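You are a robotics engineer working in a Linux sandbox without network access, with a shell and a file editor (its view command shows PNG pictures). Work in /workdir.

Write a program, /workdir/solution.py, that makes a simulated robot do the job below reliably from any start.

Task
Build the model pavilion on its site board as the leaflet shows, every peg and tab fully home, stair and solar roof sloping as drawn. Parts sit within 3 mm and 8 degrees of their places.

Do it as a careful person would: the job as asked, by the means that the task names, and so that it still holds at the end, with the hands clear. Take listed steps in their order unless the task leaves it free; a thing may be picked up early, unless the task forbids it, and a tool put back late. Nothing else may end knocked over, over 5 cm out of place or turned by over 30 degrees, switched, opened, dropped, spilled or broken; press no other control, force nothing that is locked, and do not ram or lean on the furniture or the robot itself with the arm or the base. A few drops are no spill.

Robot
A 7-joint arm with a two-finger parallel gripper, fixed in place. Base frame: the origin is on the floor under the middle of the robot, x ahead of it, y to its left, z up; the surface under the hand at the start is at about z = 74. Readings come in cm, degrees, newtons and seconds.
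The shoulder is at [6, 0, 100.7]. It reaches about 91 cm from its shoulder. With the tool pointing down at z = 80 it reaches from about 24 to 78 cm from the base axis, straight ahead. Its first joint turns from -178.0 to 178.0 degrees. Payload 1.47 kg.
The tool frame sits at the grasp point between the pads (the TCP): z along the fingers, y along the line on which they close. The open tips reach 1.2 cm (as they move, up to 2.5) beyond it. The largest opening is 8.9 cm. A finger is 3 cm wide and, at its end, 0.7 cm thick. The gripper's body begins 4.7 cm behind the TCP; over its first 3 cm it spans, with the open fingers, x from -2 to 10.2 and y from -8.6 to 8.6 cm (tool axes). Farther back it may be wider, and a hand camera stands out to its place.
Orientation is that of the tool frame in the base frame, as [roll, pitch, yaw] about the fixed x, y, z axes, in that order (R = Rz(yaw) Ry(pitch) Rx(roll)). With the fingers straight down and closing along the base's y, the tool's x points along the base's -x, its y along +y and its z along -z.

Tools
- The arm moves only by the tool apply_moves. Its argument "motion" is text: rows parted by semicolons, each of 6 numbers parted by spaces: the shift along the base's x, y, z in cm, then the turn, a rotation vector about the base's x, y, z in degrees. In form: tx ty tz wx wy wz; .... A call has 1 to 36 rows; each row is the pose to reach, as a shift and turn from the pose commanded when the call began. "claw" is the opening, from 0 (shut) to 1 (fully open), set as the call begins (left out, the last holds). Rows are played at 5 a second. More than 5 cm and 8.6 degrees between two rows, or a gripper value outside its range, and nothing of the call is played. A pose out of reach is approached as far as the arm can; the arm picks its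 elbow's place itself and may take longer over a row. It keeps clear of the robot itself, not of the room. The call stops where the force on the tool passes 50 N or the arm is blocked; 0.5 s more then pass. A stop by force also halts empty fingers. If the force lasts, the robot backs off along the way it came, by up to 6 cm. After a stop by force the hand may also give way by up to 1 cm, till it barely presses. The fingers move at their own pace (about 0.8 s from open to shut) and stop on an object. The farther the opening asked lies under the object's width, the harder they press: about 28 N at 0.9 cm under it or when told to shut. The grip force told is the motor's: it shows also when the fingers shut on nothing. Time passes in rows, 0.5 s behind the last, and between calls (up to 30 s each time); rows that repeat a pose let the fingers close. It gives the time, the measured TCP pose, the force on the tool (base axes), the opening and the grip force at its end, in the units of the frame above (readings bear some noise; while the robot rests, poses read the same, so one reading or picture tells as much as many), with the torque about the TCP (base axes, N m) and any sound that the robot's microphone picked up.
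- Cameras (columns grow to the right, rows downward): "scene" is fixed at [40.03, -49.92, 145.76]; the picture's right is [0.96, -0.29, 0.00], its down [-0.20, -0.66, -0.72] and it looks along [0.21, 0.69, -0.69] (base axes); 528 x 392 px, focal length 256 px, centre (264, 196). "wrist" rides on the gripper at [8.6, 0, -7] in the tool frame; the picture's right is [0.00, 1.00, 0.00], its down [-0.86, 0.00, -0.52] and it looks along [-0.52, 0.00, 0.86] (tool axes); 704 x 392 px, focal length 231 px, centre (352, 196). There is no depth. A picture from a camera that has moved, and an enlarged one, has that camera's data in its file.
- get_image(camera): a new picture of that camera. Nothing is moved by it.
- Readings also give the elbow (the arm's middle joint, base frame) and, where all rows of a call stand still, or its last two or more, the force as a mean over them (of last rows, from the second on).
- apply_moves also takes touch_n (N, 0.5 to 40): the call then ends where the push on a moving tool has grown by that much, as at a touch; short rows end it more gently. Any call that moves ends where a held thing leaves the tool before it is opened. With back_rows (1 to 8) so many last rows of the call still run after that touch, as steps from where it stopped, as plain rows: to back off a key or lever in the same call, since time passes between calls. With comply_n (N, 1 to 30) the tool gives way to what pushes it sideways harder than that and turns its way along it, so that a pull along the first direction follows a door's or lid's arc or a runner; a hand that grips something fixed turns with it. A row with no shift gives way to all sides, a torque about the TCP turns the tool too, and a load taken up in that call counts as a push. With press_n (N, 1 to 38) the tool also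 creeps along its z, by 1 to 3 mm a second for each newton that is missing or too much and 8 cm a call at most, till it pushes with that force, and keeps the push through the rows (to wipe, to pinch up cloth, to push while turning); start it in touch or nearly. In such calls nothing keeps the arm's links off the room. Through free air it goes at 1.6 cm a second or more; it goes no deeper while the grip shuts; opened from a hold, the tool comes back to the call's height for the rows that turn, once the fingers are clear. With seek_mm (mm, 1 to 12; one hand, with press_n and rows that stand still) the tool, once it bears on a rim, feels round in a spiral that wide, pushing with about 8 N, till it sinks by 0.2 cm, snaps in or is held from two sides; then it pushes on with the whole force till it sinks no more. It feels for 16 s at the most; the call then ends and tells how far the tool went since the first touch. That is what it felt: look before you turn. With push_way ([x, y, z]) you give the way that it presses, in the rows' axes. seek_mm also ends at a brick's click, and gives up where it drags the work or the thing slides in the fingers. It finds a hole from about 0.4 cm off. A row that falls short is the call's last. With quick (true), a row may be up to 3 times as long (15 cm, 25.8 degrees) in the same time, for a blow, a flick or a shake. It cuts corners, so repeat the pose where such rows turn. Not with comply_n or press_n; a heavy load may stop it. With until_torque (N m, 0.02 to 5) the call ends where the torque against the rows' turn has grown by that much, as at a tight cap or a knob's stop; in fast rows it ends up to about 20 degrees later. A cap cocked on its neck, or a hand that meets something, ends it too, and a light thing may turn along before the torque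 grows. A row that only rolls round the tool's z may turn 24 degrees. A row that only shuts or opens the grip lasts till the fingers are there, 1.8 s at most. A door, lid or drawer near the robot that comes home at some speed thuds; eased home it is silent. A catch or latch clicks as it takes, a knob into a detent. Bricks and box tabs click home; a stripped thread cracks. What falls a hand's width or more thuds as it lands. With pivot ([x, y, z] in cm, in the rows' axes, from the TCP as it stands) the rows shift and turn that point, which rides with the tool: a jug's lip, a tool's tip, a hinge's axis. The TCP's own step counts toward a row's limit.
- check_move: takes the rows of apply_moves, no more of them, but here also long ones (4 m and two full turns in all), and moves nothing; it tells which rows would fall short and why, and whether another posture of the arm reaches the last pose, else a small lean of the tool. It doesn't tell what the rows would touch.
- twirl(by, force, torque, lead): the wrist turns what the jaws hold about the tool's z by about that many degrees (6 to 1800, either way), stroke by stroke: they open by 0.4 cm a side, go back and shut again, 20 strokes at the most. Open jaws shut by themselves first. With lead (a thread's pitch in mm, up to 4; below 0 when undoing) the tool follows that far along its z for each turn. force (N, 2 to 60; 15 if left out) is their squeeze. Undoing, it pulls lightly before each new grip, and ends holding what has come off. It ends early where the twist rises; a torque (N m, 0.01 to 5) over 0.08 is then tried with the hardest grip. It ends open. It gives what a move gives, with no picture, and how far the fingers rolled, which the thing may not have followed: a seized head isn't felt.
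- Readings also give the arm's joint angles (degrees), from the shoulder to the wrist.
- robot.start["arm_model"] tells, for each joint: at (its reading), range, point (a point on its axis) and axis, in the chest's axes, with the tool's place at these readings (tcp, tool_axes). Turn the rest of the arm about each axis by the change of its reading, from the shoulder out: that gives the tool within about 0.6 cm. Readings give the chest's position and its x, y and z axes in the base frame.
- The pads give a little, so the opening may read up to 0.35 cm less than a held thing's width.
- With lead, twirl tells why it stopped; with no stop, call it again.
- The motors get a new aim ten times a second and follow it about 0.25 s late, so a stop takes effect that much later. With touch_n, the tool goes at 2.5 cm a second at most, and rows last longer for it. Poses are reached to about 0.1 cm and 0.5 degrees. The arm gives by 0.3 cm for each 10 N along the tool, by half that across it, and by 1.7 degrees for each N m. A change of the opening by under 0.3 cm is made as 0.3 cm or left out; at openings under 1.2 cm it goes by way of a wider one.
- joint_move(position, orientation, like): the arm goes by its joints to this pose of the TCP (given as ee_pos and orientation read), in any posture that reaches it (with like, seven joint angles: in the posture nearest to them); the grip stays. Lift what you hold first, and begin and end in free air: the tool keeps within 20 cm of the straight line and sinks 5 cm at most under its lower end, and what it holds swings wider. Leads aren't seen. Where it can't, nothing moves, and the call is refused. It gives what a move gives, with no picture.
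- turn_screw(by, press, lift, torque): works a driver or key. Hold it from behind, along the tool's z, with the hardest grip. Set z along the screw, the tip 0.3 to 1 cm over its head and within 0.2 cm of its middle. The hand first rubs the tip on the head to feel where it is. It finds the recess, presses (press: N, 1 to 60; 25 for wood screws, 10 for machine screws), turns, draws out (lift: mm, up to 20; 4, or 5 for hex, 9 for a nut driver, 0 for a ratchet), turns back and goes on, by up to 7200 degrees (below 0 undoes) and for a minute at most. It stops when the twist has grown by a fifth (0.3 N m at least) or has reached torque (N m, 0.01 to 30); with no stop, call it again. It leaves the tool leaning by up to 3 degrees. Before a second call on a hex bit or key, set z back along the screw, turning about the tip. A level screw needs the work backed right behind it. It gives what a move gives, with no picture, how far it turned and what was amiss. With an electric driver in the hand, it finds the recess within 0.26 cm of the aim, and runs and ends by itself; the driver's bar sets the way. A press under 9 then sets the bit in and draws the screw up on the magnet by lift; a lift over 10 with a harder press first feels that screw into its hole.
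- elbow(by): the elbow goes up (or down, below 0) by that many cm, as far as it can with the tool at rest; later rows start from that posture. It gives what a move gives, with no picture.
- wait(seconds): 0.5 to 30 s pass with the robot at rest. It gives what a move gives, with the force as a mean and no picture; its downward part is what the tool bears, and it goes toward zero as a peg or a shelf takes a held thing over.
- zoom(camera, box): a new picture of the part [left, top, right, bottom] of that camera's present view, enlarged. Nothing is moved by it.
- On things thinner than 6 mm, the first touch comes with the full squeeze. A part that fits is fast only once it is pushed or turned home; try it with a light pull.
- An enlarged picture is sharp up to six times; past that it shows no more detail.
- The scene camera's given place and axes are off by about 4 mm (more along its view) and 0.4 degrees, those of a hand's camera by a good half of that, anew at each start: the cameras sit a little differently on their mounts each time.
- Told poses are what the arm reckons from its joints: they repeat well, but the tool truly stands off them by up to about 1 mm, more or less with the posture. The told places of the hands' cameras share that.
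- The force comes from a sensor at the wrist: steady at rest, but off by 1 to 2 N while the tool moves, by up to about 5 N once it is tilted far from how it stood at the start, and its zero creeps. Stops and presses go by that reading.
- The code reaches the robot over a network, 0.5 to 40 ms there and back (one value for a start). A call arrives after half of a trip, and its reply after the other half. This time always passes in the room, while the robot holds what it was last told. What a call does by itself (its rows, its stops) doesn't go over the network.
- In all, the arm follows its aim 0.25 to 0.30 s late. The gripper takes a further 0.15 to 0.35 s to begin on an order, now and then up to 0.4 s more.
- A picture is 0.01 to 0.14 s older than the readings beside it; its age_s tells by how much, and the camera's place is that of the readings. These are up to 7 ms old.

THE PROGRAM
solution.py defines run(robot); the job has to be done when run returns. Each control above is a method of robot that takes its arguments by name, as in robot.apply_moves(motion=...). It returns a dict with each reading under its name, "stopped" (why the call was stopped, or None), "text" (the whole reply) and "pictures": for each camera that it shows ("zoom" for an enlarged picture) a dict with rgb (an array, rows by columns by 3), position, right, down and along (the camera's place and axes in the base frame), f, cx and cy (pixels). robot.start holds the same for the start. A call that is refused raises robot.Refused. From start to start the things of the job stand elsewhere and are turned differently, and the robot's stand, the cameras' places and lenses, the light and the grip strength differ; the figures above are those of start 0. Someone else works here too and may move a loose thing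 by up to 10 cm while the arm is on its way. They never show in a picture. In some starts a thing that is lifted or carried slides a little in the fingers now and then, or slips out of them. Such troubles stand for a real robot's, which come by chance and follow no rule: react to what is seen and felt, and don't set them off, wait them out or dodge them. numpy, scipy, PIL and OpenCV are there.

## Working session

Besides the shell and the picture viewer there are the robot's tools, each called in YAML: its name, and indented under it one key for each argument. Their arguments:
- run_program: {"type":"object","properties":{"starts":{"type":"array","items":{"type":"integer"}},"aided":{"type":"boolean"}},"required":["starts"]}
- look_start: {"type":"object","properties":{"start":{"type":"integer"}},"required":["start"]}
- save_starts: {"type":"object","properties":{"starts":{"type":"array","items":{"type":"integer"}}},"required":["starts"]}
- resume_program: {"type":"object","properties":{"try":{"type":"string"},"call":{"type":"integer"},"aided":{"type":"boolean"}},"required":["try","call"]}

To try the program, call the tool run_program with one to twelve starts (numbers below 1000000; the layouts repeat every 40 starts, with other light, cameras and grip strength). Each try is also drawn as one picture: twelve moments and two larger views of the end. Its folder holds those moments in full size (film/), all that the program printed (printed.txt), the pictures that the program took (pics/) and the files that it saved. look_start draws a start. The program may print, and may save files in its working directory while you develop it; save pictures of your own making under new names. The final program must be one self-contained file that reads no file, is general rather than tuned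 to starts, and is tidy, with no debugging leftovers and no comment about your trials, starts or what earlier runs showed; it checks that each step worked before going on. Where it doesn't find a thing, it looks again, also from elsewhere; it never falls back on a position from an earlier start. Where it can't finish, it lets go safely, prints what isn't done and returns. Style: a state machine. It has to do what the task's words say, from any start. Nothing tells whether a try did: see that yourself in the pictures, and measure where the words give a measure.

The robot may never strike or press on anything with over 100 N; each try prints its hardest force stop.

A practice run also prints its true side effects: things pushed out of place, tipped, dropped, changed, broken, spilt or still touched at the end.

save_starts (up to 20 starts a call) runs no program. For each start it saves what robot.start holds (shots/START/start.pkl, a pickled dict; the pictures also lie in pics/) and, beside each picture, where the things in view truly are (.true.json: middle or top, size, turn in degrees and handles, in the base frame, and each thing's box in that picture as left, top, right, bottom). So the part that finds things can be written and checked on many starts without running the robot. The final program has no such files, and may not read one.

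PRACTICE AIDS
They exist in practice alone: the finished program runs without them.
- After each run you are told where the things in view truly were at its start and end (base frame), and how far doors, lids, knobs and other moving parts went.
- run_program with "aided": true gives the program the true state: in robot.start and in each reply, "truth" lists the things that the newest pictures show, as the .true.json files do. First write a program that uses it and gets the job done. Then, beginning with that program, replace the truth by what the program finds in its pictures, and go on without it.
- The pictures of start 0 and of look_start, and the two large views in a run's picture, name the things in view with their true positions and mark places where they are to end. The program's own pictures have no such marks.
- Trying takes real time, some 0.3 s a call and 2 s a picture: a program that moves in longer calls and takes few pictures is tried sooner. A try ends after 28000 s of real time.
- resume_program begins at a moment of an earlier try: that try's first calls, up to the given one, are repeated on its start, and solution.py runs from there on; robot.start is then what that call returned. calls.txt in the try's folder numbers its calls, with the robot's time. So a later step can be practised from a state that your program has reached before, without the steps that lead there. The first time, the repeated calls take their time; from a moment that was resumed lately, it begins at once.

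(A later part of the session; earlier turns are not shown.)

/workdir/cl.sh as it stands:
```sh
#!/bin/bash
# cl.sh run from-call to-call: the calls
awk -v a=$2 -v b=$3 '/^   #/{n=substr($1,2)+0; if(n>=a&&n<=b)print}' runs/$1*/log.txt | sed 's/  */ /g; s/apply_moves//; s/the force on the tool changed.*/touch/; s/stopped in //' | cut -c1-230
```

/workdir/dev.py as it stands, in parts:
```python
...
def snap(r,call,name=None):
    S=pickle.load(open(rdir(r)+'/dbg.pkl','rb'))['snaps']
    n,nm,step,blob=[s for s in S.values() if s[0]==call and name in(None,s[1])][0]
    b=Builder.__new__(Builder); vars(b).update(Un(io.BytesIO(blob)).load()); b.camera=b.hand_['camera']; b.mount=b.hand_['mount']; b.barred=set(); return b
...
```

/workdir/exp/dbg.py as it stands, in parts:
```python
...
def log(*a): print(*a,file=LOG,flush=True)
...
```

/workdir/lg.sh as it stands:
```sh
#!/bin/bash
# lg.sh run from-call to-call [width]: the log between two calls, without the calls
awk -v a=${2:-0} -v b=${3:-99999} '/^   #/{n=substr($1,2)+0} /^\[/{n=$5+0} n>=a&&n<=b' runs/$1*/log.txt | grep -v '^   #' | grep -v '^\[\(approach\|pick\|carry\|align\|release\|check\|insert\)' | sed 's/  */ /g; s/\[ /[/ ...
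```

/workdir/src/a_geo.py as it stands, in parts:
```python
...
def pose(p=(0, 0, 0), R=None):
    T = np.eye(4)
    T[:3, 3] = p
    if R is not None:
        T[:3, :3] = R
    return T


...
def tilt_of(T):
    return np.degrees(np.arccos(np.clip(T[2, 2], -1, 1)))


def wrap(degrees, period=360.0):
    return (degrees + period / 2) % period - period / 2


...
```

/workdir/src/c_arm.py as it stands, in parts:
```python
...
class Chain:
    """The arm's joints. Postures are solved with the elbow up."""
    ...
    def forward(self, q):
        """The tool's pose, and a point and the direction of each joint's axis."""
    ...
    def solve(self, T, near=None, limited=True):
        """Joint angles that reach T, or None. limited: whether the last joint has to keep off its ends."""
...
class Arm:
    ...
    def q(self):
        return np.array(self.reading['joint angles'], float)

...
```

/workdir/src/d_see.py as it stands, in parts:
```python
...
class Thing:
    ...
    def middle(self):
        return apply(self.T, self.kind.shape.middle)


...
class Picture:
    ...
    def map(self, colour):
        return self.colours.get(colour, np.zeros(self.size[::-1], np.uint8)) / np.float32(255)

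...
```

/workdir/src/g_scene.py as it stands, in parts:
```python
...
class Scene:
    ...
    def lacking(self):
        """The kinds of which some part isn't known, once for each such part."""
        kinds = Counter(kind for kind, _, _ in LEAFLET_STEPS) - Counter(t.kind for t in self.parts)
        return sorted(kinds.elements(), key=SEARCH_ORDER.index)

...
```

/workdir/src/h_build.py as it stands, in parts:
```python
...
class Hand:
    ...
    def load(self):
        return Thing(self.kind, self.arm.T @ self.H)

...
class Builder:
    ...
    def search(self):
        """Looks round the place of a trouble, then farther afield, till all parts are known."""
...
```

```bash
cd /workdir && cat exp/dbg.py dev.py tmp/edit.py tmp/u7.py tmp/u4.py tmp/t9.py
```

```text
# ======== development wrapper (not part of the final program)
import pickle,time,traceback,sys,base64
np.set_printoptions(suppress=True,precision=2,linewidth=200)
KN={k:n for n,k in list(globals().items()) if isinstance(k,Kind) and n.isupper()}
LOG=open('log.txt','w'); T0=time.time()
def log(*a): print(*a,file=LOG,flush=True)
class Spy:
    def __init__(s,r): s._r=r; s.start=r.start; s.Refused=r.Refused; s.n=0; s.t=0; s.drop=None
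    def __getattr__(s,name):
        def call(**k):
            if name=='apply_moves' and s.drop and k['motion'].count(';')>3:
                rows=k['motion'].split(';'); n=max(1,int(len(rows)*s.drop.pop(0))); s.drop=None
                r=s._r.apply_moves(motion=';'.join(rows[:n])); s._r.apply_moves(motion='0 0 0 0 0 0',claw=min(1,(r['width']+1)/8.88))
                r=s._r.apply_moves(motion='0 0 0 0 0 0',claw=0); s.n+=3; r['stopped']='made drop'; log('  !! made drop',r['ee_pos']); return r
            r=getattr(s._r,name)(**k); s.n+=1
            if r.get('stopped') and 'as much as was asked' not in r['stopped']: log('  !! stop',f'#{s.n}',r['stopped'][:70],r['ee_pos'])
            if 'ee_pos' in r:
                s.t=r['t']
                m=k.get('motion',''); kk={a:b for a,b in k.items() if a not in('motion','like','position','orientation')}
                log(f"   #{s.n} {name} n={m.count(';')+1} last=[{' '.join('%.2f'%float(v) for v in m.split(';')[-1].split())}] {kk} -> p={r['ee_pos']} o={r['orientation']} F={r['contact_force']} w={r['width']} g={r['grip_force']} el={r['elbow'][2]} q7={r['joint angles'][6]}", ('STOP '+str(r['stopped'])) if r['stopped'] else '', *[l for l in r['text'].split('\n') if 'sound' in l.lower() or 'heard' in l.lower() or 'short' in l.lower()])
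            return r
        return call
SPY=None; SHEET=[]
def crop(p,t,things,size=260):
    c=p.project(t.middle); h=(t.kind.shape.radius*1.15+0.5)*p.scale(t.middle); k=size/2/h
    M=np.array([[k,0,size/2-k*c[0]+0.5*k-0.5],[0,k,size/2-k*c[1]+0.5*k-0.5]])
    im=cv2.warpAffine(np.clip(p.rgb,0,255).astype(np.uint8)[...,::-1].copy(),M,(size,size),flags=cv2.INTER_LINEAR)
    for u,v in (Trace(t,p,things,0.1).uv-c)*k+size/2:
        if 0<=u<size and 0<=v<size: im[int(v),int(u)]=(255,0,255)
    return im
_fit=fit
def fit(thing,pictures,others,spread,frame=None):
    r=_fit(thing,pictures,others,spread,frame)
    who=sys._getframe(1).f_code.co_name
    if who=='<listcomp>': who=sys._getframe(2).f_code.co_name
    if who not in('refined','calibrated','verify','review'):
        d=offset(r.T,thing.T)
        if frame is not None: d=np.r_[frame[:3,:3].T@(apply(r.T@inv(thing.T),frame[:3,3])-frame[:3,3]),frame[:3,:3].T@d[3:]]
        log(f"  fit[{who}] #{SPY.n} {thing.kind.name}: d={d[:3]} r={np.degrees(d[3:])} sup={r.support:.2f} n={r.edges:.0f} at {r.T[:3,3]} tilt {tilt_of(r.T):.1f}")
        im=crop(pictures[0 if thing.kind.shape.radius>7 else -1],r,[o for o in others if o is not thing])
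        cv2.putText(im,f'{SPY.n} {who} {r.support:.2f}',(2,12),0,0.42,(0,255,255),1); SHEET.append(im)
        FITS.append((SPY.n,who,KN.get(thing.kind),thing.T,r.T,spread,frame,[(KN[o.kind],o.T) for o in others if o is not thing],[(p.T,p.tool,p.opening,p.f,p.centre) for p in pictures]))
    return r
FITS=[]
_find=Finder.find
def find(s,kind,*a,**k):
    t0=time.time(); t,m=_find(s,kind,*a,**k)
    log(f"  find {kind.name}: {m:.2f}",*(() if t is None else (t.middle,f'yaw {yaw_of(t.T):.0f} tilt {tilt_of(t.T):.0f} sup {t.support:.2f}')),f'{time.time()-t0:.1f}s'); return t,m
Finder.find=find
_ver=Scene.verify
def verify(s,t,pictures,*a):
    r=_ver(s,t,pictures,*a); who=sys._getframe(1).f_code.co_name
    if r is None: log(f"  !! gone[{who}] #{SPY.n} {t.kind.name} {t.middle}")
    elif r.edges and (r.support<0.75 or apart(t.kind,t.T,r.T)[0]>0.25): log(f"  verify[{who}] #{SPY.n} {t.kind.name} sup {r.support:.2f} off",np.array(apart(t.kind,t.T,r.T)))
    return r
Scene.verify=verify
class Pk(pickle.Pickler):
    def persistent_id(s,o):
        if isinstance(o,Kind): return KN[o]
        if isinstance(o,type) and o.__name__ in('Thing','Scene','Table','Hold','Grasp','Chain'): return o.__name__
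class Un(pickle.Unpickler):
    def persistent_load(s,n): return globals()[n]
import io
def dump(b):
    d={k:v for k,v in vars(b).items() if k not in('hand','arm','views','barred')}
    d['hand_']={k:v for k,v in vars(b.hand).items() if k not in('robot','arm')}; d['held_']=b.arm.held
    f=io.BytesIO(); Pk(f).dump(d); return f.getvalue()
DROPS={}; DROPP=0; SEED=0
def run(robot):
    global SPY
    SPY=Spy(robot); snaps={}; events=[]
    if RESUME:
        n,name,blob=RESUME; b=Builder.__new__(Builder); vars(b).update(Un(io.BytesIO(base64.b64decode(blob))).load()); SPY.n=n
        b.hand=Hand.__new__(Hand); vars(b.hand).update(b.hand_); b.hand.robot=SPY; b.barred=set(); b.tries=Counter()
        b.views=[]; b.arm=b.hand.arm=Arm.__new__(Arm); b.arm.robot=SPY; b.arm.chain=b.chain; b.arm.held=b.held_
        b.arm.reading=robot.start if 'ee_pos' in robot.start else SPY.wait(seconds=0.5); b.arm.aim=b.arm.T; state=getattr(b,name)
    else:
        b=Builder(SPY); state=b.survey
    rng=np.random.default_rng([SEED,int(abs(robot.start.get('ee_pos',[0])[0])*100),int(robot.start['pictures']['wrist']['rgb'].sum()) if robot.start.get('pictures') else 0])
    drops={k:[rng.uniform(0.1,1.1)] for k in range(20) if rng.random()<DROPP}
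    drops.update({k:list(v) for k,v in DROPS.items()})
    try:
        while state is not None:
            was=state.__name__
            if was=='approach' and b.step>=STOP: break
            log(f"[{was}] step {b.step} call {SPY.n} t={SPY.t:.0f} real={time.time()-T0:.0f}")
            snaps[len(snaps)]=(SPY.n,was,b.step,dump(b))
            if was in('recover','back_off','set_aside','search','lay_down'): events.append(f'{b.step}:{was[:4]}')
            SPY.drop=drops.get(b.step) if was=='carry' and b.seating else None
            n0=SPY.n; state=b.do(state)
            if was=='insert' and b.hand.H is not None:
                P=b.hand.load.T; d=offset(P,aligned(b.part.kind,b.scene.seat(b.step),P)); log('  == seated',b.part.kind.name,d[:3],np.degrees(d[3:]),'in tool',b.arm.T[:3,:3].T@d[:3],'calls',SPY.n-n0,'->',state and state.__name__)
                if SPY.n-n0>8: events.append(f'{b.step}:hops{(SPY.n-n0)//3}')
            if was=='calibrate': log('  mount',b.hand.mount[:3,3],np.degrees(rotvec(b.hand.mount[:3,:3])),'board',b.scene.board.T[:3,3],yaw_of(b.scene.board.T))
            if was=='choose' and state==b.approach:
                log('  grasp',b.part.kind.name,'G',b.take.grasp.G[:3,3],'z',b.take.grasp.G[:3,2],'w %.1f'%b.take.grasp.width,'costs %.2f %.2f %.2f'%(b.take.grasp.cost,b.take.cost,b.put.cost),'play',b.take.play,b.put.play,'lean %.0f>%.0f'%tuple(angle_between(h.tool[:3,2],-Z) for h in (b.take,b.put)),'seat' if b.seating else f'rest {b.put.T[:3,3]} {-b.put.T[2,:3]}')
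    except Exception:
        log(traceback.format_exc()); print(traceback.format_exc()[-600:])
    print('built',len(b.scene.built),'real %.0f s'%(time.time()-T0),*events)
    pickle.dump(dict(snaps=snaps,fits=FITS),open('dbg.pkl','wb'))
    for i in range(0,len(SHEET),35):
        S=SHEET[i:i+35]; S+=[S[0]*0]*(-len(S)%7)
        cv2.imwrite(f'sheet{i//35}.jpg',np.vstack([np.hstack(S[j:j+7]) for j in range(0,len(S),7)]))
import glob,pickle,json,sys,time
for _f in sorted(glob.glob('/workdir/src/*.py')): exec(compile(open(_f).read(),_f,'exec'))
np.set_printoptions(suppress=True,precision=3,linewidth=200)
NAMES={'grey lift core':CORE,'white column':COLUMN,'orange wall':WALL,'yellow end wall':END_WALL,'teal window screen':SCREEN,'round tree':ROUND_TREE,'pointed tree':POINTED_TREE,'red stair':STAIRS,'solar roof':SOLAR,'gold lantern':LANTERN,'white upper floor':FLOOR,'grey roof':ROOF,'blue dome':DOME,'model site board':BOARD}
def truth(s):
    out={}
    for c in ('scene','wrist'):
        for x in json.load(open(f'/workdir/shots/{s}/pics/000_{c}.true.json'))['things']: out[(x['name'],tuple(x['centre']))]=x
    return [x for x in out.values() if x['name'] in NAMES]
def tpose(x):
    k=NAMES[x['name']]; T=level(*x['centre'],x['yaw']); return k,T@pose(-k.shape.middle)
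def survey_pics(path,mount=np.eye(4)):
    D=pickle.load(open(path,'rb')); out=[]
    for d in D['log']:
        st=d['state']; T=pose(st['ee_pos'],Rotation.from_euler('xyz',st['orientation'],degrees=True).as_matrix())
        out.append(Picture(mosaic(d['full'],d['tiles']),T,st['width'],mount))
    return out
def draw(p,things,scale=1,col=(255,0,255),others=None):
    im=np.clip(p.rgb,0,255).astype(np.uint8)[...,::-1].copy()
    if scale!=1: im=cv2.resize(im,None,fx=scale,fy=scale,interpolation=cv2.INTER_AREA if scale<1 else cv2.INTER_CUBIC)
    for t in things:
        tr=Trace(t,p,[o for o in (things if others is None else others) if o is not t],0.1)
        for u,v in tr.uv*scale: im[min(int(v),im.shape[0]-1),min(int(u),im.shape[1]-1)]=col
    return im
def tile(ims,cols):
    h=max(i.shape[0] for i in ims); w=max(i.shape[1] for i in ims); rows=(len(ims)+cols-1)//cols
    M=np.zeros((rows*h,cols*w,3),np.uint8)
    for k,i in enumerate(ims): M[k//cols*h:k//cols*h+i.shape[0],k%cols*w:k%cols*w+i.shape[1]]=i
    return M
def world(s):
    o,K=pickle.load(open(f'tmp/w{s}.pkl','rb')); tb=Table.__new__(Table); tb.z=74.0; tb.outline=o
    return tb,[Thing(globals()[n],T) for n,T in K]
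def crop(p,t,things=None,size=240,half=None):
    c=p.project(t.middle); h=(half or t.kind.shape.radius*1.5+0.8)*p.scale(t.middle); k=size/2/h
    M=np.array([[k,0,size/2-k*c[0]+0.5*k-0.5],[0,k,size/2-k*c[1]+0.5*k-0.5]])
    im=cv2.warpAffine(np.clip(p.rgb,0,255).astype(np.uint8)[...,::-1].copy(),M,(size,size),flags=cv2.INTER_CUBIC)
    tr=Trace(t,p,[o for o in things or [] if o is not t],0.1)
    for u,v in (tr.uv-c)*k+size/2:
        if 0<=u<size and 0<=v<size: im[int(v),int(u)]=(255,0,255)
    return im
import io,os
class Un(pickle.Unpickler):
    def persistent_load(s,n): return globals()[n]
def rdir(r): return glob.glob(f'/workdir/runs/{r}*')[0] if not os.path.isdir(f'/workdir/runs/{r}') else f'/workdir/runs/{r}'
def snap(r,call,name=None):
    S=pickle.load(open(rdir(r)+'/dbg.pkl','rb'))['snaps']
    n,nm,step,blob=[s for s in S.values() if s[0]==call and name in(None,s[1])][0]
    b=Builder.__new__(Builder); vars(b).update(Un(io.BytesIO(blob)).load()); b.camera=b.hand_['camera']; b.mount=b.hand_['mount']; b.barred=set(); return b
def raw(r,call):
    C=[int(l.split()[0]) for l in open(rdir(r)+'/calls.txt') if l.split()[3] in('get_image','zoom')]
    F=sorted([f for f in glob.glob(rdir(r)+'/pics/*.png') if '/000_' not in f],key=lambda f:int(os.path.basename(f).split('_')[0]))
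    f=F[C.index(call)-len(C)]; j=json.load(open(f[:-4]+'.json'))
    return dict({k:np.array(v) if isinstance(v,list) else v for k,v in j.items()},rgb=cv2.imread(f)[...,::-1].copy())
def pic(r,call,b,opening=0,scan=False):
    w=raw(r,call)
    if scan: w=mosaic(w,[raw(r,call+i) for i in range(1,5)])
    return Picture(w,camera_of(w)@inv(b.camera),opening,b.mount)
def scans(r,b,upto,since=0):
    C=[l.split() for l in open(rdir(r)+'/calls.txt')]
    return [pic(r,int(c[0]),b,0,True) for i,c in enumerate(C) if c[3]=='get_image' and since<=int(c[0])<=upto and [x[3] for x in C[i+1:i+5]]==['zoom']*4]
def fits(r,kinds=None,who=None):
    for n,w,k,T0,T1,spread,frame,others,ps in pickle.load(open(rdir(r)+'/dbg.pkl','rb'))['fits']:
        if (kinds is None or k in kinds) and (who is None or w in who) and len(ps)<=2:
            P=[]
            for i,(T,tool,op,f,c) in enumerate(ps):
                p=Picture(raw(r,n-len(ps)+1+i),tool,op,np.eye(4)); p.T=T; P.append(p)
            yield n,w,k,T0,T1,spread,frame,[Thing(globals()[a],T) for a,T in others],P
def sub(f,a,b,n=1):
    s=open(f).read(); assert s.count(a)>=1,(f,a); open(f,'w').write(s.replace(a,b,n))
def between(f,a,b,new):
    s=open(f).read(); i=s.index(a); j=s.index(b,i) if b else len(s); open(f,'w').write(s[:i]+new+s[j:])
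from dev import *
r,c0,c1=sys.argv[1],int(sys.argv[2]),int(sys.argv[3])
b=snap(r,c0,'search'); P=scans(r,b,c1,c0); sc=b.scene
before=list(sc.parts)
t0=time.time(); sc.update(P); print('%.1fs'%(time.time()-t0),'lacking',[k.name for k in sc.lacking()])
new=[t for t in sc.parts if t not in before]; ims=[]
for t in new:
    print(t.kind.name,t.middle,'tilt %.0f sup %.2f merit %.2f'%(tilt_of(t.T),t.support,sc.finder(P,t).merit(t)))
    ims+=[crop(p,t,sc.things(),330) for p in P[:4]]
if len(sys.argv)>4:
    t=Thing(COLUMN,pose([float(a) for a in sys.argv[4:7]])@pose(-COLUMN.shape.middle)); ims+=[crop(p,t,[],330,9) for p in P[:4]]
cv2.imwrite('tmp/a.png',tile(ims,min(4,len(P))))
from dev import *
r=sys.argv[1]; calls=[int(a) for a in sys.argv[2:]]
ims=[]
for n,w,k,T0,T1,spread,frame,others,P in fits(r,None,['measure_load','confirm','check']):
    if n in calls:
        im=crop(P[-1],Thing(globals()[k],T1),others,400,globals()[k].shape.radius*1.1); cv2.putText(im,f'{n} {w}',(3,14),0,.5,(0,255,255)); ims.append(im)
cv2.imwrite('tmp/a.png',tile(ims,4))
exec(open('dev.py').read())
import sys
st=pickle.load(open('shots/1/start.pkl','rb')); chain=Chain(st)
tb,K=world(1)
for step in map(int,sys.argv[1:]):
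    kind=LEAFLET_STEPS[step][0]
    sc=Scene(); sc.table=tb; sc.board=[t for t in K if t.kind is BOARD][0]; sc.leaflet=([t for t in K if t.kind is LEAFLET]+[None])[0]
    sc.racks=[t for t in K if t.kind in RACKED]
    for i in range(step): sc.built[i]=Thing(LEAFLET_STEPS[i][0],sc.seat(i))
    for R,tip in kind.rests:
        part=Thing(kind,kind.resting(turn(Z,20)@R,50,-22,74)); t0=time.time(); out=[]
        for hop in range(4):
            pl=Planner(chain,np.array([8.6,0,-7]),sc.room()); h=pl.transfer(kind,part.T,sc.seat(step)); direct=bool(h)
            h=h or pl.detour(kind,part.T,sc.seat(step),sc.free_spot(chain.shoulder,part),())
            if not h: out.append('NONE'); break
            out.append('w%.1f %d>%d c%.1f+%.1f+%.1f %s'%(h[0].grasp.width,angle_between(h[0].tool[:3,2],-Z),angle_between(h[1].tool[:3,2],-Z),h[0].grasp.cost,h[0].cost,h[1].cost,'seat' if direct else (-h[1].T[2,:3]).round(1)))
            if direct: break
            part=Thing(kind,h[1].T)
        print(step,kind.name,(-R[2]).round(1),' | '.join(out),'%.0fs'%(time.time()-t0),flush=True)
```

```bash
cd /workdir && ./lg.sh 022_start6 340 470 170 | head -120; ./cl.sh 022_start6 395 440 | cut -c1-170
```

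```text
[choose] step 9 call 343 t=460 real=580
 grasp yellow end wall G [0. 1.08 5.4] z [0. -0.71 -0.71] w 0.6 costs 1.67 4.06 6.01 play 1.3 1.3 lean 45>45 seat
 fit[confirm] #351 yellow end wall: d=[-0.01 0.01 0.08] r=[-0.02 0.01 -0.22] sup=0.97 n=524 at [68.79 14.65 76.81] tilt 89.9
 fit[measure_load] #361 yellow end wall: d=[0.09 -0.01 -0.32] r=[-0.04 -2.52 -0.11] sup=0.95 n=206 at [57.76 30.57 82.21] tilt 2.3
 fit[seat_in] #361 upper floor: d=[0.03 0.02 0.] r=[0.1 -0.04 0.09] sup=0.89 n=675 at [53.65 35.49 80.19] tilt 0.2
 fit[measure_load] #364 yellow end wall: d=[-0.01 0.02 -0.03] r=[0.13 -0.9 0.1] sup=0.97 n=209 at [57.99 30.72 82.16] tilt 1.2
 fit[seat_in] #364 upper floor: d=[0.02 0.01 0.01] r=[0.08 -0.05 0.05] sup=0.85 n=693 at [53.65 35.51 80.19] tilt 0.2
 == seated yellow end wall [0.16 -0.01 0.38] [0.33 -0.05 0.33] in tool [-0.33 -0.11 -0.21] calls 17 -> release
 fit[check] #385 yellow end wall: d=[-0. -0.06 0.13] r=[0.19 -0.43 -0.16] sup=0.89 n=394 at [57.95 30.63 80.84] tilt 0.6
[choose] step 9 call 385 t=532 real=696
 grasp window screen G [0. 0. 4.89] z [0. 0. -1.] w 0.6 costs 0.51 0.10 0.90 play 1.3 0.9 lean 0>0 seat
 fit[confirm] #389 window screen: d=[-0.01 0.01 -0.07] r=[0.46 0.02 0.61] sup=1.00 n=350 at [60.73 4.56 74.94] tilt 0.1
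 fit[confirm] #389 window screen: d=[0.02 -0.05 0.] r=[0.17 -0.29 0.63] sup=0.69 n=492 at [60.75 4.52 79.33] tilt 179.7
 !! made drop [61.51, 11.75, 86.75]
[recover] step 10 call 397 t=548 real=715
[search] step 10 call 399 t=555 real=717
[choose] step 10 call 410 t=571 real=730
 grasp window screen G [0. 0. 4.89] z [0. 0. -1.] w 0.6 costs 0.51 0.09 0.90 play 1.3 0.9 lean 0>0 seat
 fit[confirm] #414 window screen: d=[-0.07 -0. -0.12] r=[0.31 0.29 0.21] sup=1.00 n=350 at [57.75 1.87 74.88] tilt 0.2
 fit[confirm] #414 window screen: d=[-0.04 -0.03 -0.09] r=[0.25 0.24 0.22] sup=0.69 n=507 at [57.76 1.85 79.24] tilt 179.9
[set_aside] step 10 call 423 t=593 real=756
[set_aside] step 10 call 425 t=595 real=760
[set_aside] step 10 call 427 t=597 real=764
[set_aside] step 10 call 429 t=599 real=767
[set_aside] step 10 call 431 t=601 real=770
[set_aside] step 10 call 433 t=603 real=774
[set_aside] step 10 call 435 t=605 real=777
[let_down] step 10 call 435 t=605 real=778
[recover] step 10 call 436 t=612 real=790
[search] step 10 call 438 t=615 real=798
[choose] step 10 call 449 t=630 real=810
[search] step 10 call 449 t=630 real=810
[choose] step 10 call 460 t=643 real=821
[finish] step 10 call 460 t=643 real=821
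 #398  n=1 last=[0.00 0.00 0.00 0.00 0.00 0.00] {'claw': 0.09009009009009009} -> p=[61.51, 11.75, 86.75] o=[-179.5, 0.2, -47.7] F=[-0.3, -0.4, 0.1] w=0.79 g=0.1 el=105.9 
 #399  n=6 last=[0.00 0.00 5.00 0.00 0.00 0.00] {} -> p=[61.42, 11.73, 87.85] o=[-179.2, 0.0, -47.7] F=[-0.3, -0.1, 0.2] w=0.79 g=0.1 el=106.7 q7=-103.8 out of reach, app
 #400  n=11 last=[-8.06 -1.74 4.83 -8.80 -24.63 58.51] {'claw': 0.0} -> p=[53.37, 10.03, 92.63] o=[179.7, -25.1, 12.0] F=[-0.2, -0.5, 0.6] w=0.0 g=23.2 el=125.5 q7=-132.7
 #401  n=2 last=[-0.00 -0.01 0.01 0.05 0.03 0.02] {} -> p=[53.37, 10.04, 92.65] o=[179.8, -25.0, 11.8] F=[-0.2, -0.4, 0.3] w=0.0 g=22.7 el=125.5 q7=-132.7 
 #407  n=12 last=[8.63 0.95 2.07 12.95 30.32 -68.16] {'claw': 0.0} -> p=[60.58, 10.78, 94.56] o=[-175.7, 2.3, -47.4] F=[-0.7, -0.4, 0.2] w=0.0 g=22.6 el=110.2 q7=-109.6 o
 #408  n=21 last=[1.13 1.90 0.18 -6.49 2.82 129.55] {'claw': 0.0} -> p=[60.48, 11.06, 94.67] o=[-176.0, 0.5, -34.2] F=[-0.6, -0.3, 0.3] w=0.0 g=22.5 el=110.5 q7=-121.3 ou
 #409  n=13 last=[0.73 -0.17 0.07 4.19 5.96 -73.51] {'claw': 0.0} -> p=[60.93, 10.87, 94.68] o=[-177.6, 5.6, -89.5] F=[-0.5, -0.4, 0.0] w=0.0 g=22.7 el=109.78 q7=-68.7 ou
 #410  n=27 last=[0.01 1.16 0.04 -9.63 -5.70 159.91] {'claw': 0.0} -> p=[60.73, 11.65, 94.72] o=[179.0, -3.2, 24.2] F=[-0.7, -0.7, 0.2] w=0.0 g=22.6 el=110.6 q7=-176.6 ou
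 #411  n=12 last=[-2.94 -9.76 -7.57 1.82 2.80 -71.99] {'claw': 0.21396396396396394} -> p=[57.79, 1.88, 87.08] o=[-179.8, -0.2, -47.9] F=[-0.4, -0.9, 0.1] w=1.87 g=0.1 el=
 #412  n=2 last=[0.00 0.00 -0.74 -0.02 -0.00 0.01] {} -> p=[57.79, 1.88, 86.38] o=[-179.9, -0.2, -47.8] F=[-0.7, -0.2, 0.0] w=1.87 g=0.1 el=115.4 q7=-106.7 
 #415  n=2 last=[-0.04 -0.03 -1.62 0.30 0.27 0.20] {} -> p=[57.77, 1.9, 84.79] o=[-179.9, -0.2, -47.8] F=[-0.7, -0.5, 0.3] w=1.87 g=0.1 el=114.99 q7=-106.1 
 #416  n=11 last=[-0.00 -0.01 -5.00 0.05 0.04 0.03] {'touch_n': 4} -> p=[57.71, 1.9, 79.79] o=[-179.9, -0.2, -47.8] F=[-0.6, -0.4, 0.4] w=1.87 g=0.1 el=113.39 q7=-104.2 
 #417  n=1 last=[0.01 -0.01 -0.00 0.05 0.04 0.03] {} -> p=[57.7, 1.9, 79.78] o=[-179.8, -0.2, -47.8] F=[-0.7, -0.3, 0.5] w=1.87 g=0.0 el=113.39 q7=-104.2 
 #418  n=1 last=[0.00 0.00 0.00 0.00 0.00 0.00] {'claw': 0.0} -> p=[57.71, 1.89, 79.78] o=[-179.9, 0.3, -47.8] F=[-0.6, -0.6, 0.3] w=0.59 g=27.8 el=113.22 q7=-104.7 
 #419  n=6 last=[0.00 0.00 2.00 0.00 0.00 0.00] {} -> p=[57.77, 1.86, 81.76] o=[-179.8, 0.3, -47.8] F=[-0.6, -0.1, 0.1] w=0.59 g=27.3 el=113.8 q7=-105.2 
 #420  n=25 last=[-1.06 36.29 10.95 0.12 0.04 -0.93] {} -> p=[60.27, 16.63, 86.9] o=[-179.3, 0.3, -47.8] F=[-0.6, -0.5, 0.2] w=0.59 g=27.5 el=106.3 q7=-99.8 out of reach,
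 #421  n=5 last=[0.00 0.00 4.00 0.00 0.00 0.00] {} -> p=[60.24, 16.66, 87.99] o=[-179.1, -0.3, -47.8] F=[-0.5, -0.1, 0.3] w=0.59 g=27.1 el=106.7 q7=-98.9 out of reach, ap
 #422  n=14 last=[-3.56 21.50 4.07 -0.05 0.90 -0.84] {} -> p=[60.19, 17.1, 88.08] o=[-178.6, -0.2, -47.9] F=[-0.5, -0.2, 0.1] w=0.59 g=27.3 el=107.0 q7=-97.1 out of reach
 #423  n=5 last=[0.00 0.00 4.00 0.00 0.00 0.00] {} -> p=[59.93, 16.99, 90.03] o=[-178.5, -0.3, -47.9] F=[-0.2, -0.1, 0.0] w=0.59 g=27.5 el=107.5 q7=-99.6 out of reach, ap
 #424  n=33 last=[-29.22 44.15 -7.97 -1.86 0.23 115.89] {} -> p=[59.74, 18.01, 90.11] o=[-178.1, -0.8, -45.8] F=[-0.6, -0.2, 0.0] w=0.59 g=27.5 el=108.31 q7=-98.0 out of 
 #425  n=5 last=[0.00 0.00 4.00 0.00 0.00 0.00] {} -> p=[59.59, 17.9, 91.18] o=[-178.0, -0.8, -45.8] F=[-0.7, -0.5, -0.2] w=0.59 g=27.4 el=108.39 q7=-100.2 out of reach, 
 #426  n=32 last=[-28.88 43.24 -9.07 -2.55 0.67 113.77] {} -> p=[59.38, 18.89, 91.25] o=[-177.6, -0.8, -43.5] F=[-0.7, -0.6, -0.1] w=0.59 g=27.5 el=108.61 q7=-101.1 out o
 #427  n=5 last=[0.00 0.00 4.00 0.00 0.00 0.00] {} -> p=[59.26, 18.95, 92.53] o=[-177.1, -1.3, -43.5] F=[-0.8, -0.4, 0.2] w=0.59 g=27.0 el=109.43 q7=-100.0 out of reach, 
 #428  n=32 last=[-28.55 42.19 -10.38 -3.70 0.96 111.44] {} -> p=[58.99, 20.02, 92.63] o=[-177.0, -1.3, -40.7] F=[-0.7, -0.3, 0.0] w=0.59 g=27.8 el=109.0 q7=-103.5 out of
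 #429  n=5 last=[0.00 0.00 4.00 0.00 0.00 0.00] {} -> p=[59.01, 20.08, 93.23] o=[-176.6, -1.8, -40.7] F=[-0.9, -0.4, 0.4] w=0.59 g=27.6 el=109.59 q7=-102.7 out of reach, 
 #430  n=31 last=[-28.30 41.06 -11.04 -4.40 1.29 108.60] {} -> p=[58.69, 20.95, 93.27] o=[-176.6, -1.9, -38.7] F=[-0.4, -0.5, 0.1] w=0.59 g=27.1 el=109.12 q7=-105.8 out o
 #431  n=5 last=[0.00 0.00 4.00 0.00 0.00 0.00] {} -> p=[58.57, 20.98, 94.4] o=[-176.0, -2.3, -38.7] F=[-0.5, -0.2, 0.2] w=0.59 g=26.9 el=109.21 q7=-107.9 out of reach, a
 #432  n=31 last=[-27.86 40.16 -12.65 -5.21 1.59 106.56] {} -> p=[58.24, 22.0, 94.46] o=[-175.9, -2.5, -36.0] F=[-0.5, -0.3, 0.2] w=0.59 g=27.8 el=110.0 q7=-107.3 out of 
 #433  n=5 last=[0.00 0.00 4.00 0.00 0.00 0.00] {} -> p=[58.02, 21.95, 95.46] o=[-175.5, -2.5, -36.0] F=[-0.6, -0.1, 0.0] w=0.59 g=28.0 el=109.49 q7=-110.5 out of reach, 
 #434  n=30 last=[-27.31 39.19 -13.71 -5.83 1.52 103.83] {} -> p=[57.55, 23.5, 95.5] o=[-175.3, -3.0, -32.2] F=[-0.7, -0.7, -0.2] w=0.59 g=27.5 el=110.8 q7=-109.0 out of 
 #435  n=5 last=[0.00 0.00 4.00 0.00 0.00 0.00] {} -> p=[57.48, 23.57, 95.81] o=[-175.2, -3.1, -32.2] F=[-0.5, -0.6, 0.2] w=0.59 g=27.4 el=110.79 q7=-109.3 out of reach, 
 #436  n=36 last=[0.00 0.00 -17.88 0.00 0.00 0.00] {'touch_n': 3} -> p=[57.51, 23.5, 81.23] o=[-175.3, -3.1, -32.1] F=[-1.2, -0.4, 0.5] w=0.59 g=27.1 el=110.8 q7=-98.3 ST
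 #437  n=1 last=[0.00 0.00 0.00 0.00 0.00 0.00] {'claw': 0.15653153153153154} -> p=[57.5, 23.5, 81.22] o=[-175.3, -3.1, -32.1] F=[-0.9, -0.2, 0.3] w=1.4 g=0.0 el=110.8 q7
 #438  n=6 last=[0.00 0.00 5.00 0.00 0.00 0.00] {} -> p=[57.5, 23.51, 86.25] o=[-175.2, -3.1, -32.1] F=[0.0, -0.6, 0.0] w=1.4 g=0.0 el=112.0 q7=-100.2 
 #439  n=12 last=[-7.27 -3.41 6.45 -6.29 -22.39 54.69] {'claw': 0.0} -> p=[50.16, 20.15, 92.63] o=[179.9, -24.9, 24.5] F=[-0.7, -0.4, 0.1] w=0.0 g=23.3 el=125.81 q7=-135.
 #440  n=2 last=[0.02 -0.01 0.01 0.02 -0.01 0.01] {} -> p=[50.19, 20.11, 92.65] o=[179.9, -24.9, 24.5] F=[-0.2, -0.4, 0.5] w=0.0 g=22.7 el=125.81 q7=-135.7 
```

```bash
cd /workdir && grep -E '^   #(399|407|408|420|421|422) ' runs/022_start6/log.txt | cut -c150-700; python3 - <<'E'
import pickle
st=pickle.load(open('shots/6/start.pkl','rb')); import pprint; pprint.pprint(st['arm_model'])
E
ls runs/022_start6; grep -E '^(39[0-9]|42[0-2]) ' runs/022_start6/calls.txt | cut -c1-200; for r in runs/0*; do c=$(grep -c 'out of reach' $r/log.txt 2>/dev/null); echo -n "$r:$c "; done
```

```text
=106.7 q7=-103.8  out of reach, approached as far as the arm can: row 2 (row 2: joint 6 at its end (1 is at the shoulder); short by 0.9 cm and 0.0 degrees)
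 w=0.0 g=22.6 el=110.2 q7=-109.6  out of reach, approached as far as the arm can: row 11 (row 11: joint 6 at its end (1 is at the shoulder); short by 0.7 cm and 5.0 degrees)
w=0.0 g=22.5 el=110.5 q7=-121.3  out of reach, approached as far as the arm can: row 4 (row 4: joint 6 at its end (1 is at the shoulder); short by 0.2 cm and 6.0 degrees)
.5 el=106.3 q7=-99.8  out of reach, approached as far as the arm can: row 13 (row 13: joint 6 at its end (1 is at the shoulder); short by 1.7 cm and 0.0 degrees)
el=106.7 q7=-98.9  out of reach, approached as far as the arm can: row 2 (row 2: joint 6 at its end (1 is at the shoulder); short by 0.9 cm and 0.0 degrees)
7.3 el=107.0 q7=-97.1  out of reach, approached as far as the arm can: row 2 (row 2: joint 6 at its end (1 is at the shoulder); short by 1.3 cm and 0.0 degrees)
{'at': [83.93, 62.37, -115.49, 123.07, 53.24, 93.84, 133.18],
 'axis': [[0.0, 0.0, 1.0],
          [-0.9944, 0.1058, 0.0],
          [0.0937, 0.881, 0.4638],
          [0.4723, 0.3707, -0.7997],
          [0.6833, -0.7271, 0.0665],
          [0.7287, 0.6848, -0.0006],
          [-0.0007, -0.0001, -1.0]],
 'point': [[6.0, 0.0, 0.0],
           [6.0, 0.0, 0.0],
           [8.75, 25.81, 13.59],
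           [13.35, 24.27, 15.59],
           [41.07, 3.85, 22.49],
           [41.07, 3.85, 22.49],
           [46.26, -1.69, 12.79]],
 'range': [[-175.0, 175.0],
           [-116.0, 118.0],
           [-175.0, 175.0],
           [-3.0, 181.0],
           [-175.0, 175.0],
           [-95.0, 178.0],
           [-175.0, 175.0]],
 'slides': [False, False, False, False, False, False, False],
 'tcp': [46.25, -1.69, -2.19],
 'tool_axes': [[-1.0, -0.0007, 0.0007],
               [-0.0007, 1.0, -0.0001],
               [-0.0007, -0.0001, -1.0]]}
calls.txt
dbg.pkl
film
film.png
log.txt
pics
printed.txt
sheet0.jpg
sheet1.jpg
sheet2.jpg
solution.py
390 541.1 s apply_moves
391 543.7 s apply_moves
392 544.5 s apply_moves
393 545.9 s apply_moves
394 547.7 s apply_moves
395 549.9 s apply_moves
396 551.1 s apply_moves
397 552.3 s apply_moves
398 554.0 s apply_moves
399 555.1 s apply_moves
420 589.4 s apply_moves
421 590.4 s apply_moves
422 591.4 s apply_moves
runs/007_start0: runs/007_start19: runs/007_start4: runs/007_start8: runs/008_start0: runs/008_start1: runs/008_start2: runs/008_start3: runs/008_start4: runs/008_start5: runs/008_start6: runs/008_start7: runs/008_start8: runs/008_start9: runs/009_start1:0 runs/018_start1:0 runs/018_start3:0 runs/019_start1:0 runs/019_start2:0 runs/019_start4:0 runs/019_start5:0 runs/020_start1:0 runs/020_start2:0 runs/020_start4:0 runs/020_start5:0 runs/021_start0:1 runs/021_start13:0 runs/021_start2:0 runs/021_start8:0 runs/022_start3:0 runs/022_start6:30 runs/022_start7:0 runs/022_start9:0 
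```

```bash
cd /workdir && grep -E '^   #' runs/022_start6/log.txt | sed -E 's/^ +#([0-9]+) ([a-z_]+).* p=(\[[^]]*\]) o=(\[[^]]*\]).* el=([0-9.]+) q7=([-0-9.]+).*/\1 \2 \3 \4 \5 \6/' | awk '$1>=300 && $1<=400' | awk 'NR%3==0'
```

```text
304 apply_moves [49.43, 40.36, 84.85] [-179.9, 0.6, 131.3] 121.5 -71.1
309 apply_moves [65.71, 7.6, 85.72] [180.0, -0.3, -47.7] 122.98 56.0
314 apply_moves [65.58, 7.72, 78.98] [-179.8, -0.2, -47.6] 120.9 56.8
317 apply_moves [65.58, 7.69, 81.03] [-179.8, -0.2, -47.6] 121.72 56.7
323 apply_moves [56.78, 9.76, 92.75] [179.6, -24.9, 10.8] 130.09 0.8
331 apply_moves [65.39, 10.54, 94.75] [-179.9, 6.1, -59.2] 123.79 66.6
344 apply_moves [68.26, 14.05, 88.99] [-180.0, 0.0, 45.4] 120.5 -25.4
349 apply_moves [68.1, 13.88, 84.33] [179.5, -45.4, 45.7] 120.61 -74.5
354 apply_moves [68.06, 13.97, 77.9] [179.5, -45.2, 45.6] 116.21 -77.7
357 apply_moves [58.24, 28.64, 89.06] [-163.0, 42.3, -114.2] 116.9 46.0
362 apply_moves [57.39, 30.18, 87.35] [179.9, 42.7, -138.9] 115.48 64.5
367 apply_moves [57.32, 30.23, 86.75] [-179.9, 41.8, -138.5] 115.19 63.2
370 apply_moves [57.48, 30.28, 86.77] [179.8, 41.6, -138.7] 115.31 62.2
373 apply_moves [57.23, 30.11, 87.01] [179.8, 41.6, -138.7] 115.6 62.4
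376 apply_moves [57.46, 30.04, 86.98] [179.9, 41.4, -138.5] 115.8 61.5
379 apply_moves [57.25, 30.26, 87.16] [179.5, 41.5, -139.3] 115.99 63.0
382 apply_moves [57.41, 30.08, 86.37] [179.6, 41.3, -138.6] 115.8 62.5
387 apply_moves [60.72, 4.52, 86.4] [179.9, -0.2, -48.6] 108.62 -98.4
392 apply_moves [60.71, 4.54, 79.78] [-179.6, 0.3, -47.6] 106.29 -96.8
398 apply_moves [61.51, 11.75, 86.75] [-179.5, 0.2, -47.7] 105.9 -105.6
```

```bash
cd /workdir && cat > tmp/v1.py <<'E'
from dev import *
import re
for r in sys.argv[1:]:
    s=int(r.split('start')[1]); ch=Chain(pickle.load(open(f'shots/{s%40}/start.pkl','rb')))
    D=[]
    for l in open(f'runs/{r}/log.txt'):
        m=re.search(r'#(\d+) (\w+) n=(\d+).* p=(\[.*?\]) o=(\[.*?\]).* el=([\d.]+) q7=([-\d.]+)',l)
        if m and int(m[3])>8:
            T=pose(eval(m[4]),Rotation.from_euler('xyz',eval(m[5]),degrees=True).as_matrix()); q=ch.solve(T,limited=False)
            if q is not None: D.append((ch.forward(q)[1][3][2]-float(m[6]),wrap(q[6]-float(m[7])),q[5]))
    D=np.array(D); print(r,'q0',ch.zero.round(),'elbow low pct',np.percentile(D[:,0],[5,50,75,90,97,100]).round(1),'q7 diff',np.percentile(abs(D[:,1]),[50,90,100]).round(),'q6',np.percentile(D[:,2],[0,50,100]).round())
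E
python3 tmp/v1.py 022_start{3,6,7,9} 021_start{0,2,8,13} 020_start{1,4,5}
```

```text
022_start3 q0 [  97.  -39.  -62.  121.  -34.   82. -133.] elbow low pct [-0.   0.5  1.2  2.4  4.7  7.6] q7 diff [ 10.  26. 167.] q6 [-45.  45. 104.]
022_start6 q0 [  84.   62. -115.  123.   53.   94.  133.] elbow low pct [ 0.   1.1 13.5 17.8 18.  19.1] q7 diff [ 14. 165. 167.] q6 [-64.  49.  77.]
022_start7 q0 [-47. -20.   1. 132.   0.  68. 133.] elbow low pct [-0.   0.4  1.1  2.1  3.5  5.4] q7 diff [ 9. 21. 33.] q6 [ 16.  54. 104.]
022_start9 q0 [  96.  -34.  -66.  123.  -32.   75. -137.] elbow low pct [-0.   0.   0.6  2.3  4.7  9. ] q7 diff [ 3. 22. 37.] q6 [23. 55. 97.]
021_start0 q0 [  41.   -6.   -0.  108.   -0.   78. -140.] elbow low pct [0.  1.2 3.2 6.4 7.3 8. ] q7 diff [ 16.  33. 130.] q6 [-70.  54. 105.]
021_start2 q0 [  63.  -33.  -32.  136.  -17.   74. -140.] elbow low pct [-0.   0.3  1.1  1.9  2.9  7.5] q7 diff [ 7. 18. 33.] q6 [-70.  52.  93.]
021_start8 q0 [  69.  -36.  -34.  122.  -19.   88. -139.] elbow low pct [-0.   1.   3.1  4.8  5.5  8.8] q7 diff [13. 30. 38.] q6 [ 14.  47. 109.]
021_start13 q0 [-26.   1.  -1. 111.   0.  69. 153.] elbow low pct [-0.   0.1  0.4  0.5  1.1  2.4] q7 diff [ 4. 11. 20.] q6 [14. 47. 91.]Traceback (most recent call last):
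  File "/workdir/tmp/v1.py", line 11, in <module>
    D=np.array(D); print(r,'q0',ch.zero.round(),'elbow low pct',np.percentile(D[:,0],[5,50,75,90,97,100]).round(1),'q7 diff',np.percentile(abs(D[:,1]),[50,90,100]).round(),'q6',np.percentile(D[:,2],[0,50,100]).round())
                                                                              ~^^^^^
IndexError: too many indices for array: array is 1-dimensional, but 2 were indexed
```

```bash
cd /workdir && cat > tmp/v2.py <<'E'
from dev import *
import re
r=sys.argv[1]; a,b=map(int,sys.argv[2:4])
s=int(r.split('start')[1]); ch=Chain(pickle.load(open(f'shots/{s%40}/start.pkl','rb')))
for l in open(f'runs/{r}/log.txt'):
    m=re.search(r'#(\d+) (\w+) n=(\d+).* p=(\[.*?\]) o=(\[.*?\]).* el=([\d.]+) q7=([-\d.]+)',l)
    if m and a<=int(m[1])<=b and int(m[3])>4:
        T=pose(eval(m[4]),Rotation.from_euler('xyz',eval(m[5]),degrees=True).as_matrix()); q=ch.solve(T,limited=False)
        print(m[1],T[:3,3],T[:3,2].round(2),None if q is None else q.round(),'real q7',m[7],'el',m[6],'nom el %.1f'%ch.forward(q)[1][3][2])
E
python3 tmp/v2.py 022_start6 343 400
```

```text
344 [68.26 14.05 88.99] [-0.  0. -1.] [ 13.  37.   0.  78.   0.  65. -33.] real q7 -25.4 el 120.5 nom el 120.9
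348 [68.07 13.89 84.53] [ 0.5  0.5 -0.7] [  10.   27.    0.  111.   86.   24. -112.] real q7 -74.5 el 120.71 nom el 124.3
353 [68.1  14.   77.86] [ 0.5   0.49 -0.71] [  10.   36.    0.  107.   97.   24. -124.] real q7 -77.2 el 116.3 nom el 121.3
356 [68.06 14.   79.89] [ 0.5  0.5 -0.7] [  10.   33.    0.  109.   94.   24. -121.] real q7 -76.1 el 117.7 nom el 122.3
357 [58.24 28.64 89.06] [ 0.53  0.47 -0.71] [ 34.  16.   0. 120. 100.   6.  56.] real q7 46.0 el 116.9 nom el 127.4
359 [57.05 29.94 87.4 ] [ 0.53  0.46 -0.71] [ 36.  18.   0. 119. 110.   4.  66.] real q7 69.2 el 115.1 nom el 126.9
366 [57.35 30.25 86.38] [ 0.5   0.44 -0.74] [ 36.  20.   0. 119.  98.   3.  78.] real q7 63.8 el 114.9 nom el 126.4
369 [57.48 30.33 86.39] [ 0.5   0.44 -0.75] [ 36.  20.   0. 119.  96.   4.  80.] real q7 62.8 el 115.11 nom el 126.4
372 [57.25 30.1  86.68] [ 0.5   0.44 -0.75] [ 36.  19.   0. 120.  95.   4.  81.] real q7 62.8 el 115.39 nom el 126.6
375 [57.44 30.2  86.35] [ 0.5   0.44 -0.74] [ 36.  20.   0. 119.  98.   4.  78.] real q7 63.9 el 115.41 nom el 126.4
378 [57.2  30.31 86.85] [ 0.5   0.43 -0.75] [ 37.  19.   0. 119.  94.   3.  82.] real q7 64.0 el 115.9 nom el 126.6
381 [57.49 30.17 86.36] [ 0.5   0.45 -0.75] [ 36.  20.   0. 119.  97.   4.  79.] real q7 63.5 el 115.68 nom el 126.4
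383 [57.43 30.09 91.3 ] [ 0.49  0.44 -0.75] [ 35.  13.   0. 124.  67.   5. 108.] real q7 52.9 el 117.48 nom el 128.1
386 [60.75  4.54 86.72] [ 0. -0. -1.] [  5.  21.   0. 106.  -0.  52.  53.] real q7 -98.8 el 108.71 nom el 126.2
391 [60.71  4.55 79.77] [ 0. -0. -1.] [  5.  28.   0. 109.  -0.  43.  53.] real q7 -96.6 el 106.29 nom el 124.2
394 [60.71  4.54 81.87] [ 0.    0.01 -1.  ] [  5.  25.   0. 109.   1.  46.  52.] real q7 -97.6 el 107.09 nom el 124.9
399 [61.42 11.73 87.85] [ 0.01  0.01 -1.  ] [ 12.  23.   0. 102.   1.  54.  59.] real q7 -103.8 el 106.7 nom el 125.7
400 [53.37 10.03 92.63] [ 0.42  0.08 -0.91] [ 12.  -8.   0. 142.  -1.  20.   1.] real q7 -132.7 el 125.5 nom el 130.4
```

```bash
cd /workdir && awk '/call 397 /,/call 410 /' runs/022_start6/log.txt | cut -c1-150; cat > tmp/v3.py <<'E'
from dev import *
b=snap(sys.argv[1],int(sys.argv[2]),sys.argv[3]); print([(t.kind.name,t.middle.round(1).tolist(),round(tilt_of(t.T))) for t in b.scene.loose], list(b.scene.built), [k.name for k in b.scene.lacking()])
E
python3 tmp/v3.py 022_start6 399 search; python3 tmp/v3.py 022_start6 410 choose;  python3 tmp/v3.py 022_start6 449 search
```

```text
[recover] step 10 call 397 t=548 real=715
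   #398 apply_moves n=1 last=[0.00 0.00 0.00 0.00 0.00 0.00] {'claw': 0.09009009009009009} -> p=[61.51, 11.75, 86.75] o=[-179.5, 0.2, -47.7] F=[-0.3, 
   #399 apply_moves n=6 last=[0.00 0.00 5.00 0.00 0.00 0.00] {} -> p=[61.42, 11.73, 87.85] o=[-179.2, 0.0, -47.7] F=[-0.3, -0.1, 0.2] w=0.79 g=0.1 el=
[search] step 10 call 399 t=555 real=717
   #400 apply_moves n=11 last=[-8.06 -1.74 4.83 -8.80 -24.63 58.51] {'claw': 0.0} -> p=[53.37, 10.03, 92.63] o=[179.7, -25.1, 12.0] F=[-0.2, -0.5, 0.6
   #401 apply_moves n=2 last=[-0.00 -0.01 0.01 0.05 0.03 0.02] {} -> p=[53.37, 10.04, 92.65] o=[179.8, -25.0, 11.8] F=[-0.2, -0.4, 0.3] w=0.0 g=22.7 e
   #407 apply_moves n=12 last=[8.63 0.95 2.07 12.95 30.32 -68.16] {'claw': 0.0} -> p=[60.58, 10.78, 94.56] o=[-175.7, 2.3, -47.4] F=[-0.7, -0.4, 0.2] 
   #408 apply_moves n=21 last=[1.13 1.90 0.18 -6.49 2.82 129.55] {'claw': 0.0} -> p=[60.48, 11.06, 94.67] o=[-176.0, 0.5, -34.2] F=[-0.6, -0.3, 0.3] w
   #409 apply_moves n=13 last=[0.73 -0.17 0.07 4.19 5.96 -73.51] {'claw': 0.0} -> p=[60.93, 10.87, 94.68] o=[-177.6, 5.6, -89.5] F=[-0.5, -0.4, 0.0] w
   #410 apply_moves n=27 last=[0.01 1.16 0.04 -9.63 -5.70 159.91] {'claw': 0.0} -> p=[60.73, 11.65, 94.72] o=[179.0, -3.2, 24.2] F=[-0.7, -0.7, 0.2] w
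[choose] step 10 call 410 t=571 real=730
[('window screen', [57.8, 1.9, 76.9], 0), ('roof', [77.4, 19.8, 75.0], 0), ('dome', [86.7, -0.2, 75.6], 1), ('stair', [79.3, -6.5, 76.8], 0), ('round tree', [33.5, 24.2, 76.7], 0), ('round tree', [10.7, 60.9, 76.7], 0), ('pointed tree', [43.2, 56.4, 77.5], 0), ('solar roof', [52.9, 10.9, 75.1], 1), ('lantern', [73.3, -10.9, 75.3], 1)] [0, 1, 2, 3, 4, 5, 6, 7, 8, 9] ['window screen']
[('window screen', [57.8, 1.9, 76.9], 0), ('roof', [77.4, 19.8, 75.0], 0), ('dome', [86.7, -0.2, 75.6], 1), ('stair', [79.3, -6.5, 76.8], 0), ('round tree', [33.5, 24.2, 76.7], 0), ('round tree', [10.7, 60.9, 76.7], 0), ('pointed tree', [43.2, 56.4, 77.5], 0), ('solar roof', [52.9, 10.9, 75.1], 1), ('lantern', [73.3, -10.9, 75.3], 1)] [0, 1, 2, 3, 4, 5, 6, 7, 8, 9] ['window screen']
[('roof', [77.4, 19.8, 75.0], 0), ('dome', [86.7, -0.2, 75.6], 1), ('stair', [79.3, -6.5, 76.8], 0), ('round tree', [33.5, 24.2, 76.7], 0), ('round tree', [10.7, 60.9, 76.7], 0), ('pointed tree', [43.2, 56.4, 77.5], 0), ('solar roof', [52.9, 10.9, 75.1], 1), ('lantern', [73.3, -10.9, 75.3], 1)] [0, 1, 2, 3, 4, 5, 6, 7, 8, 9] ['window screen', 'window screen']
```

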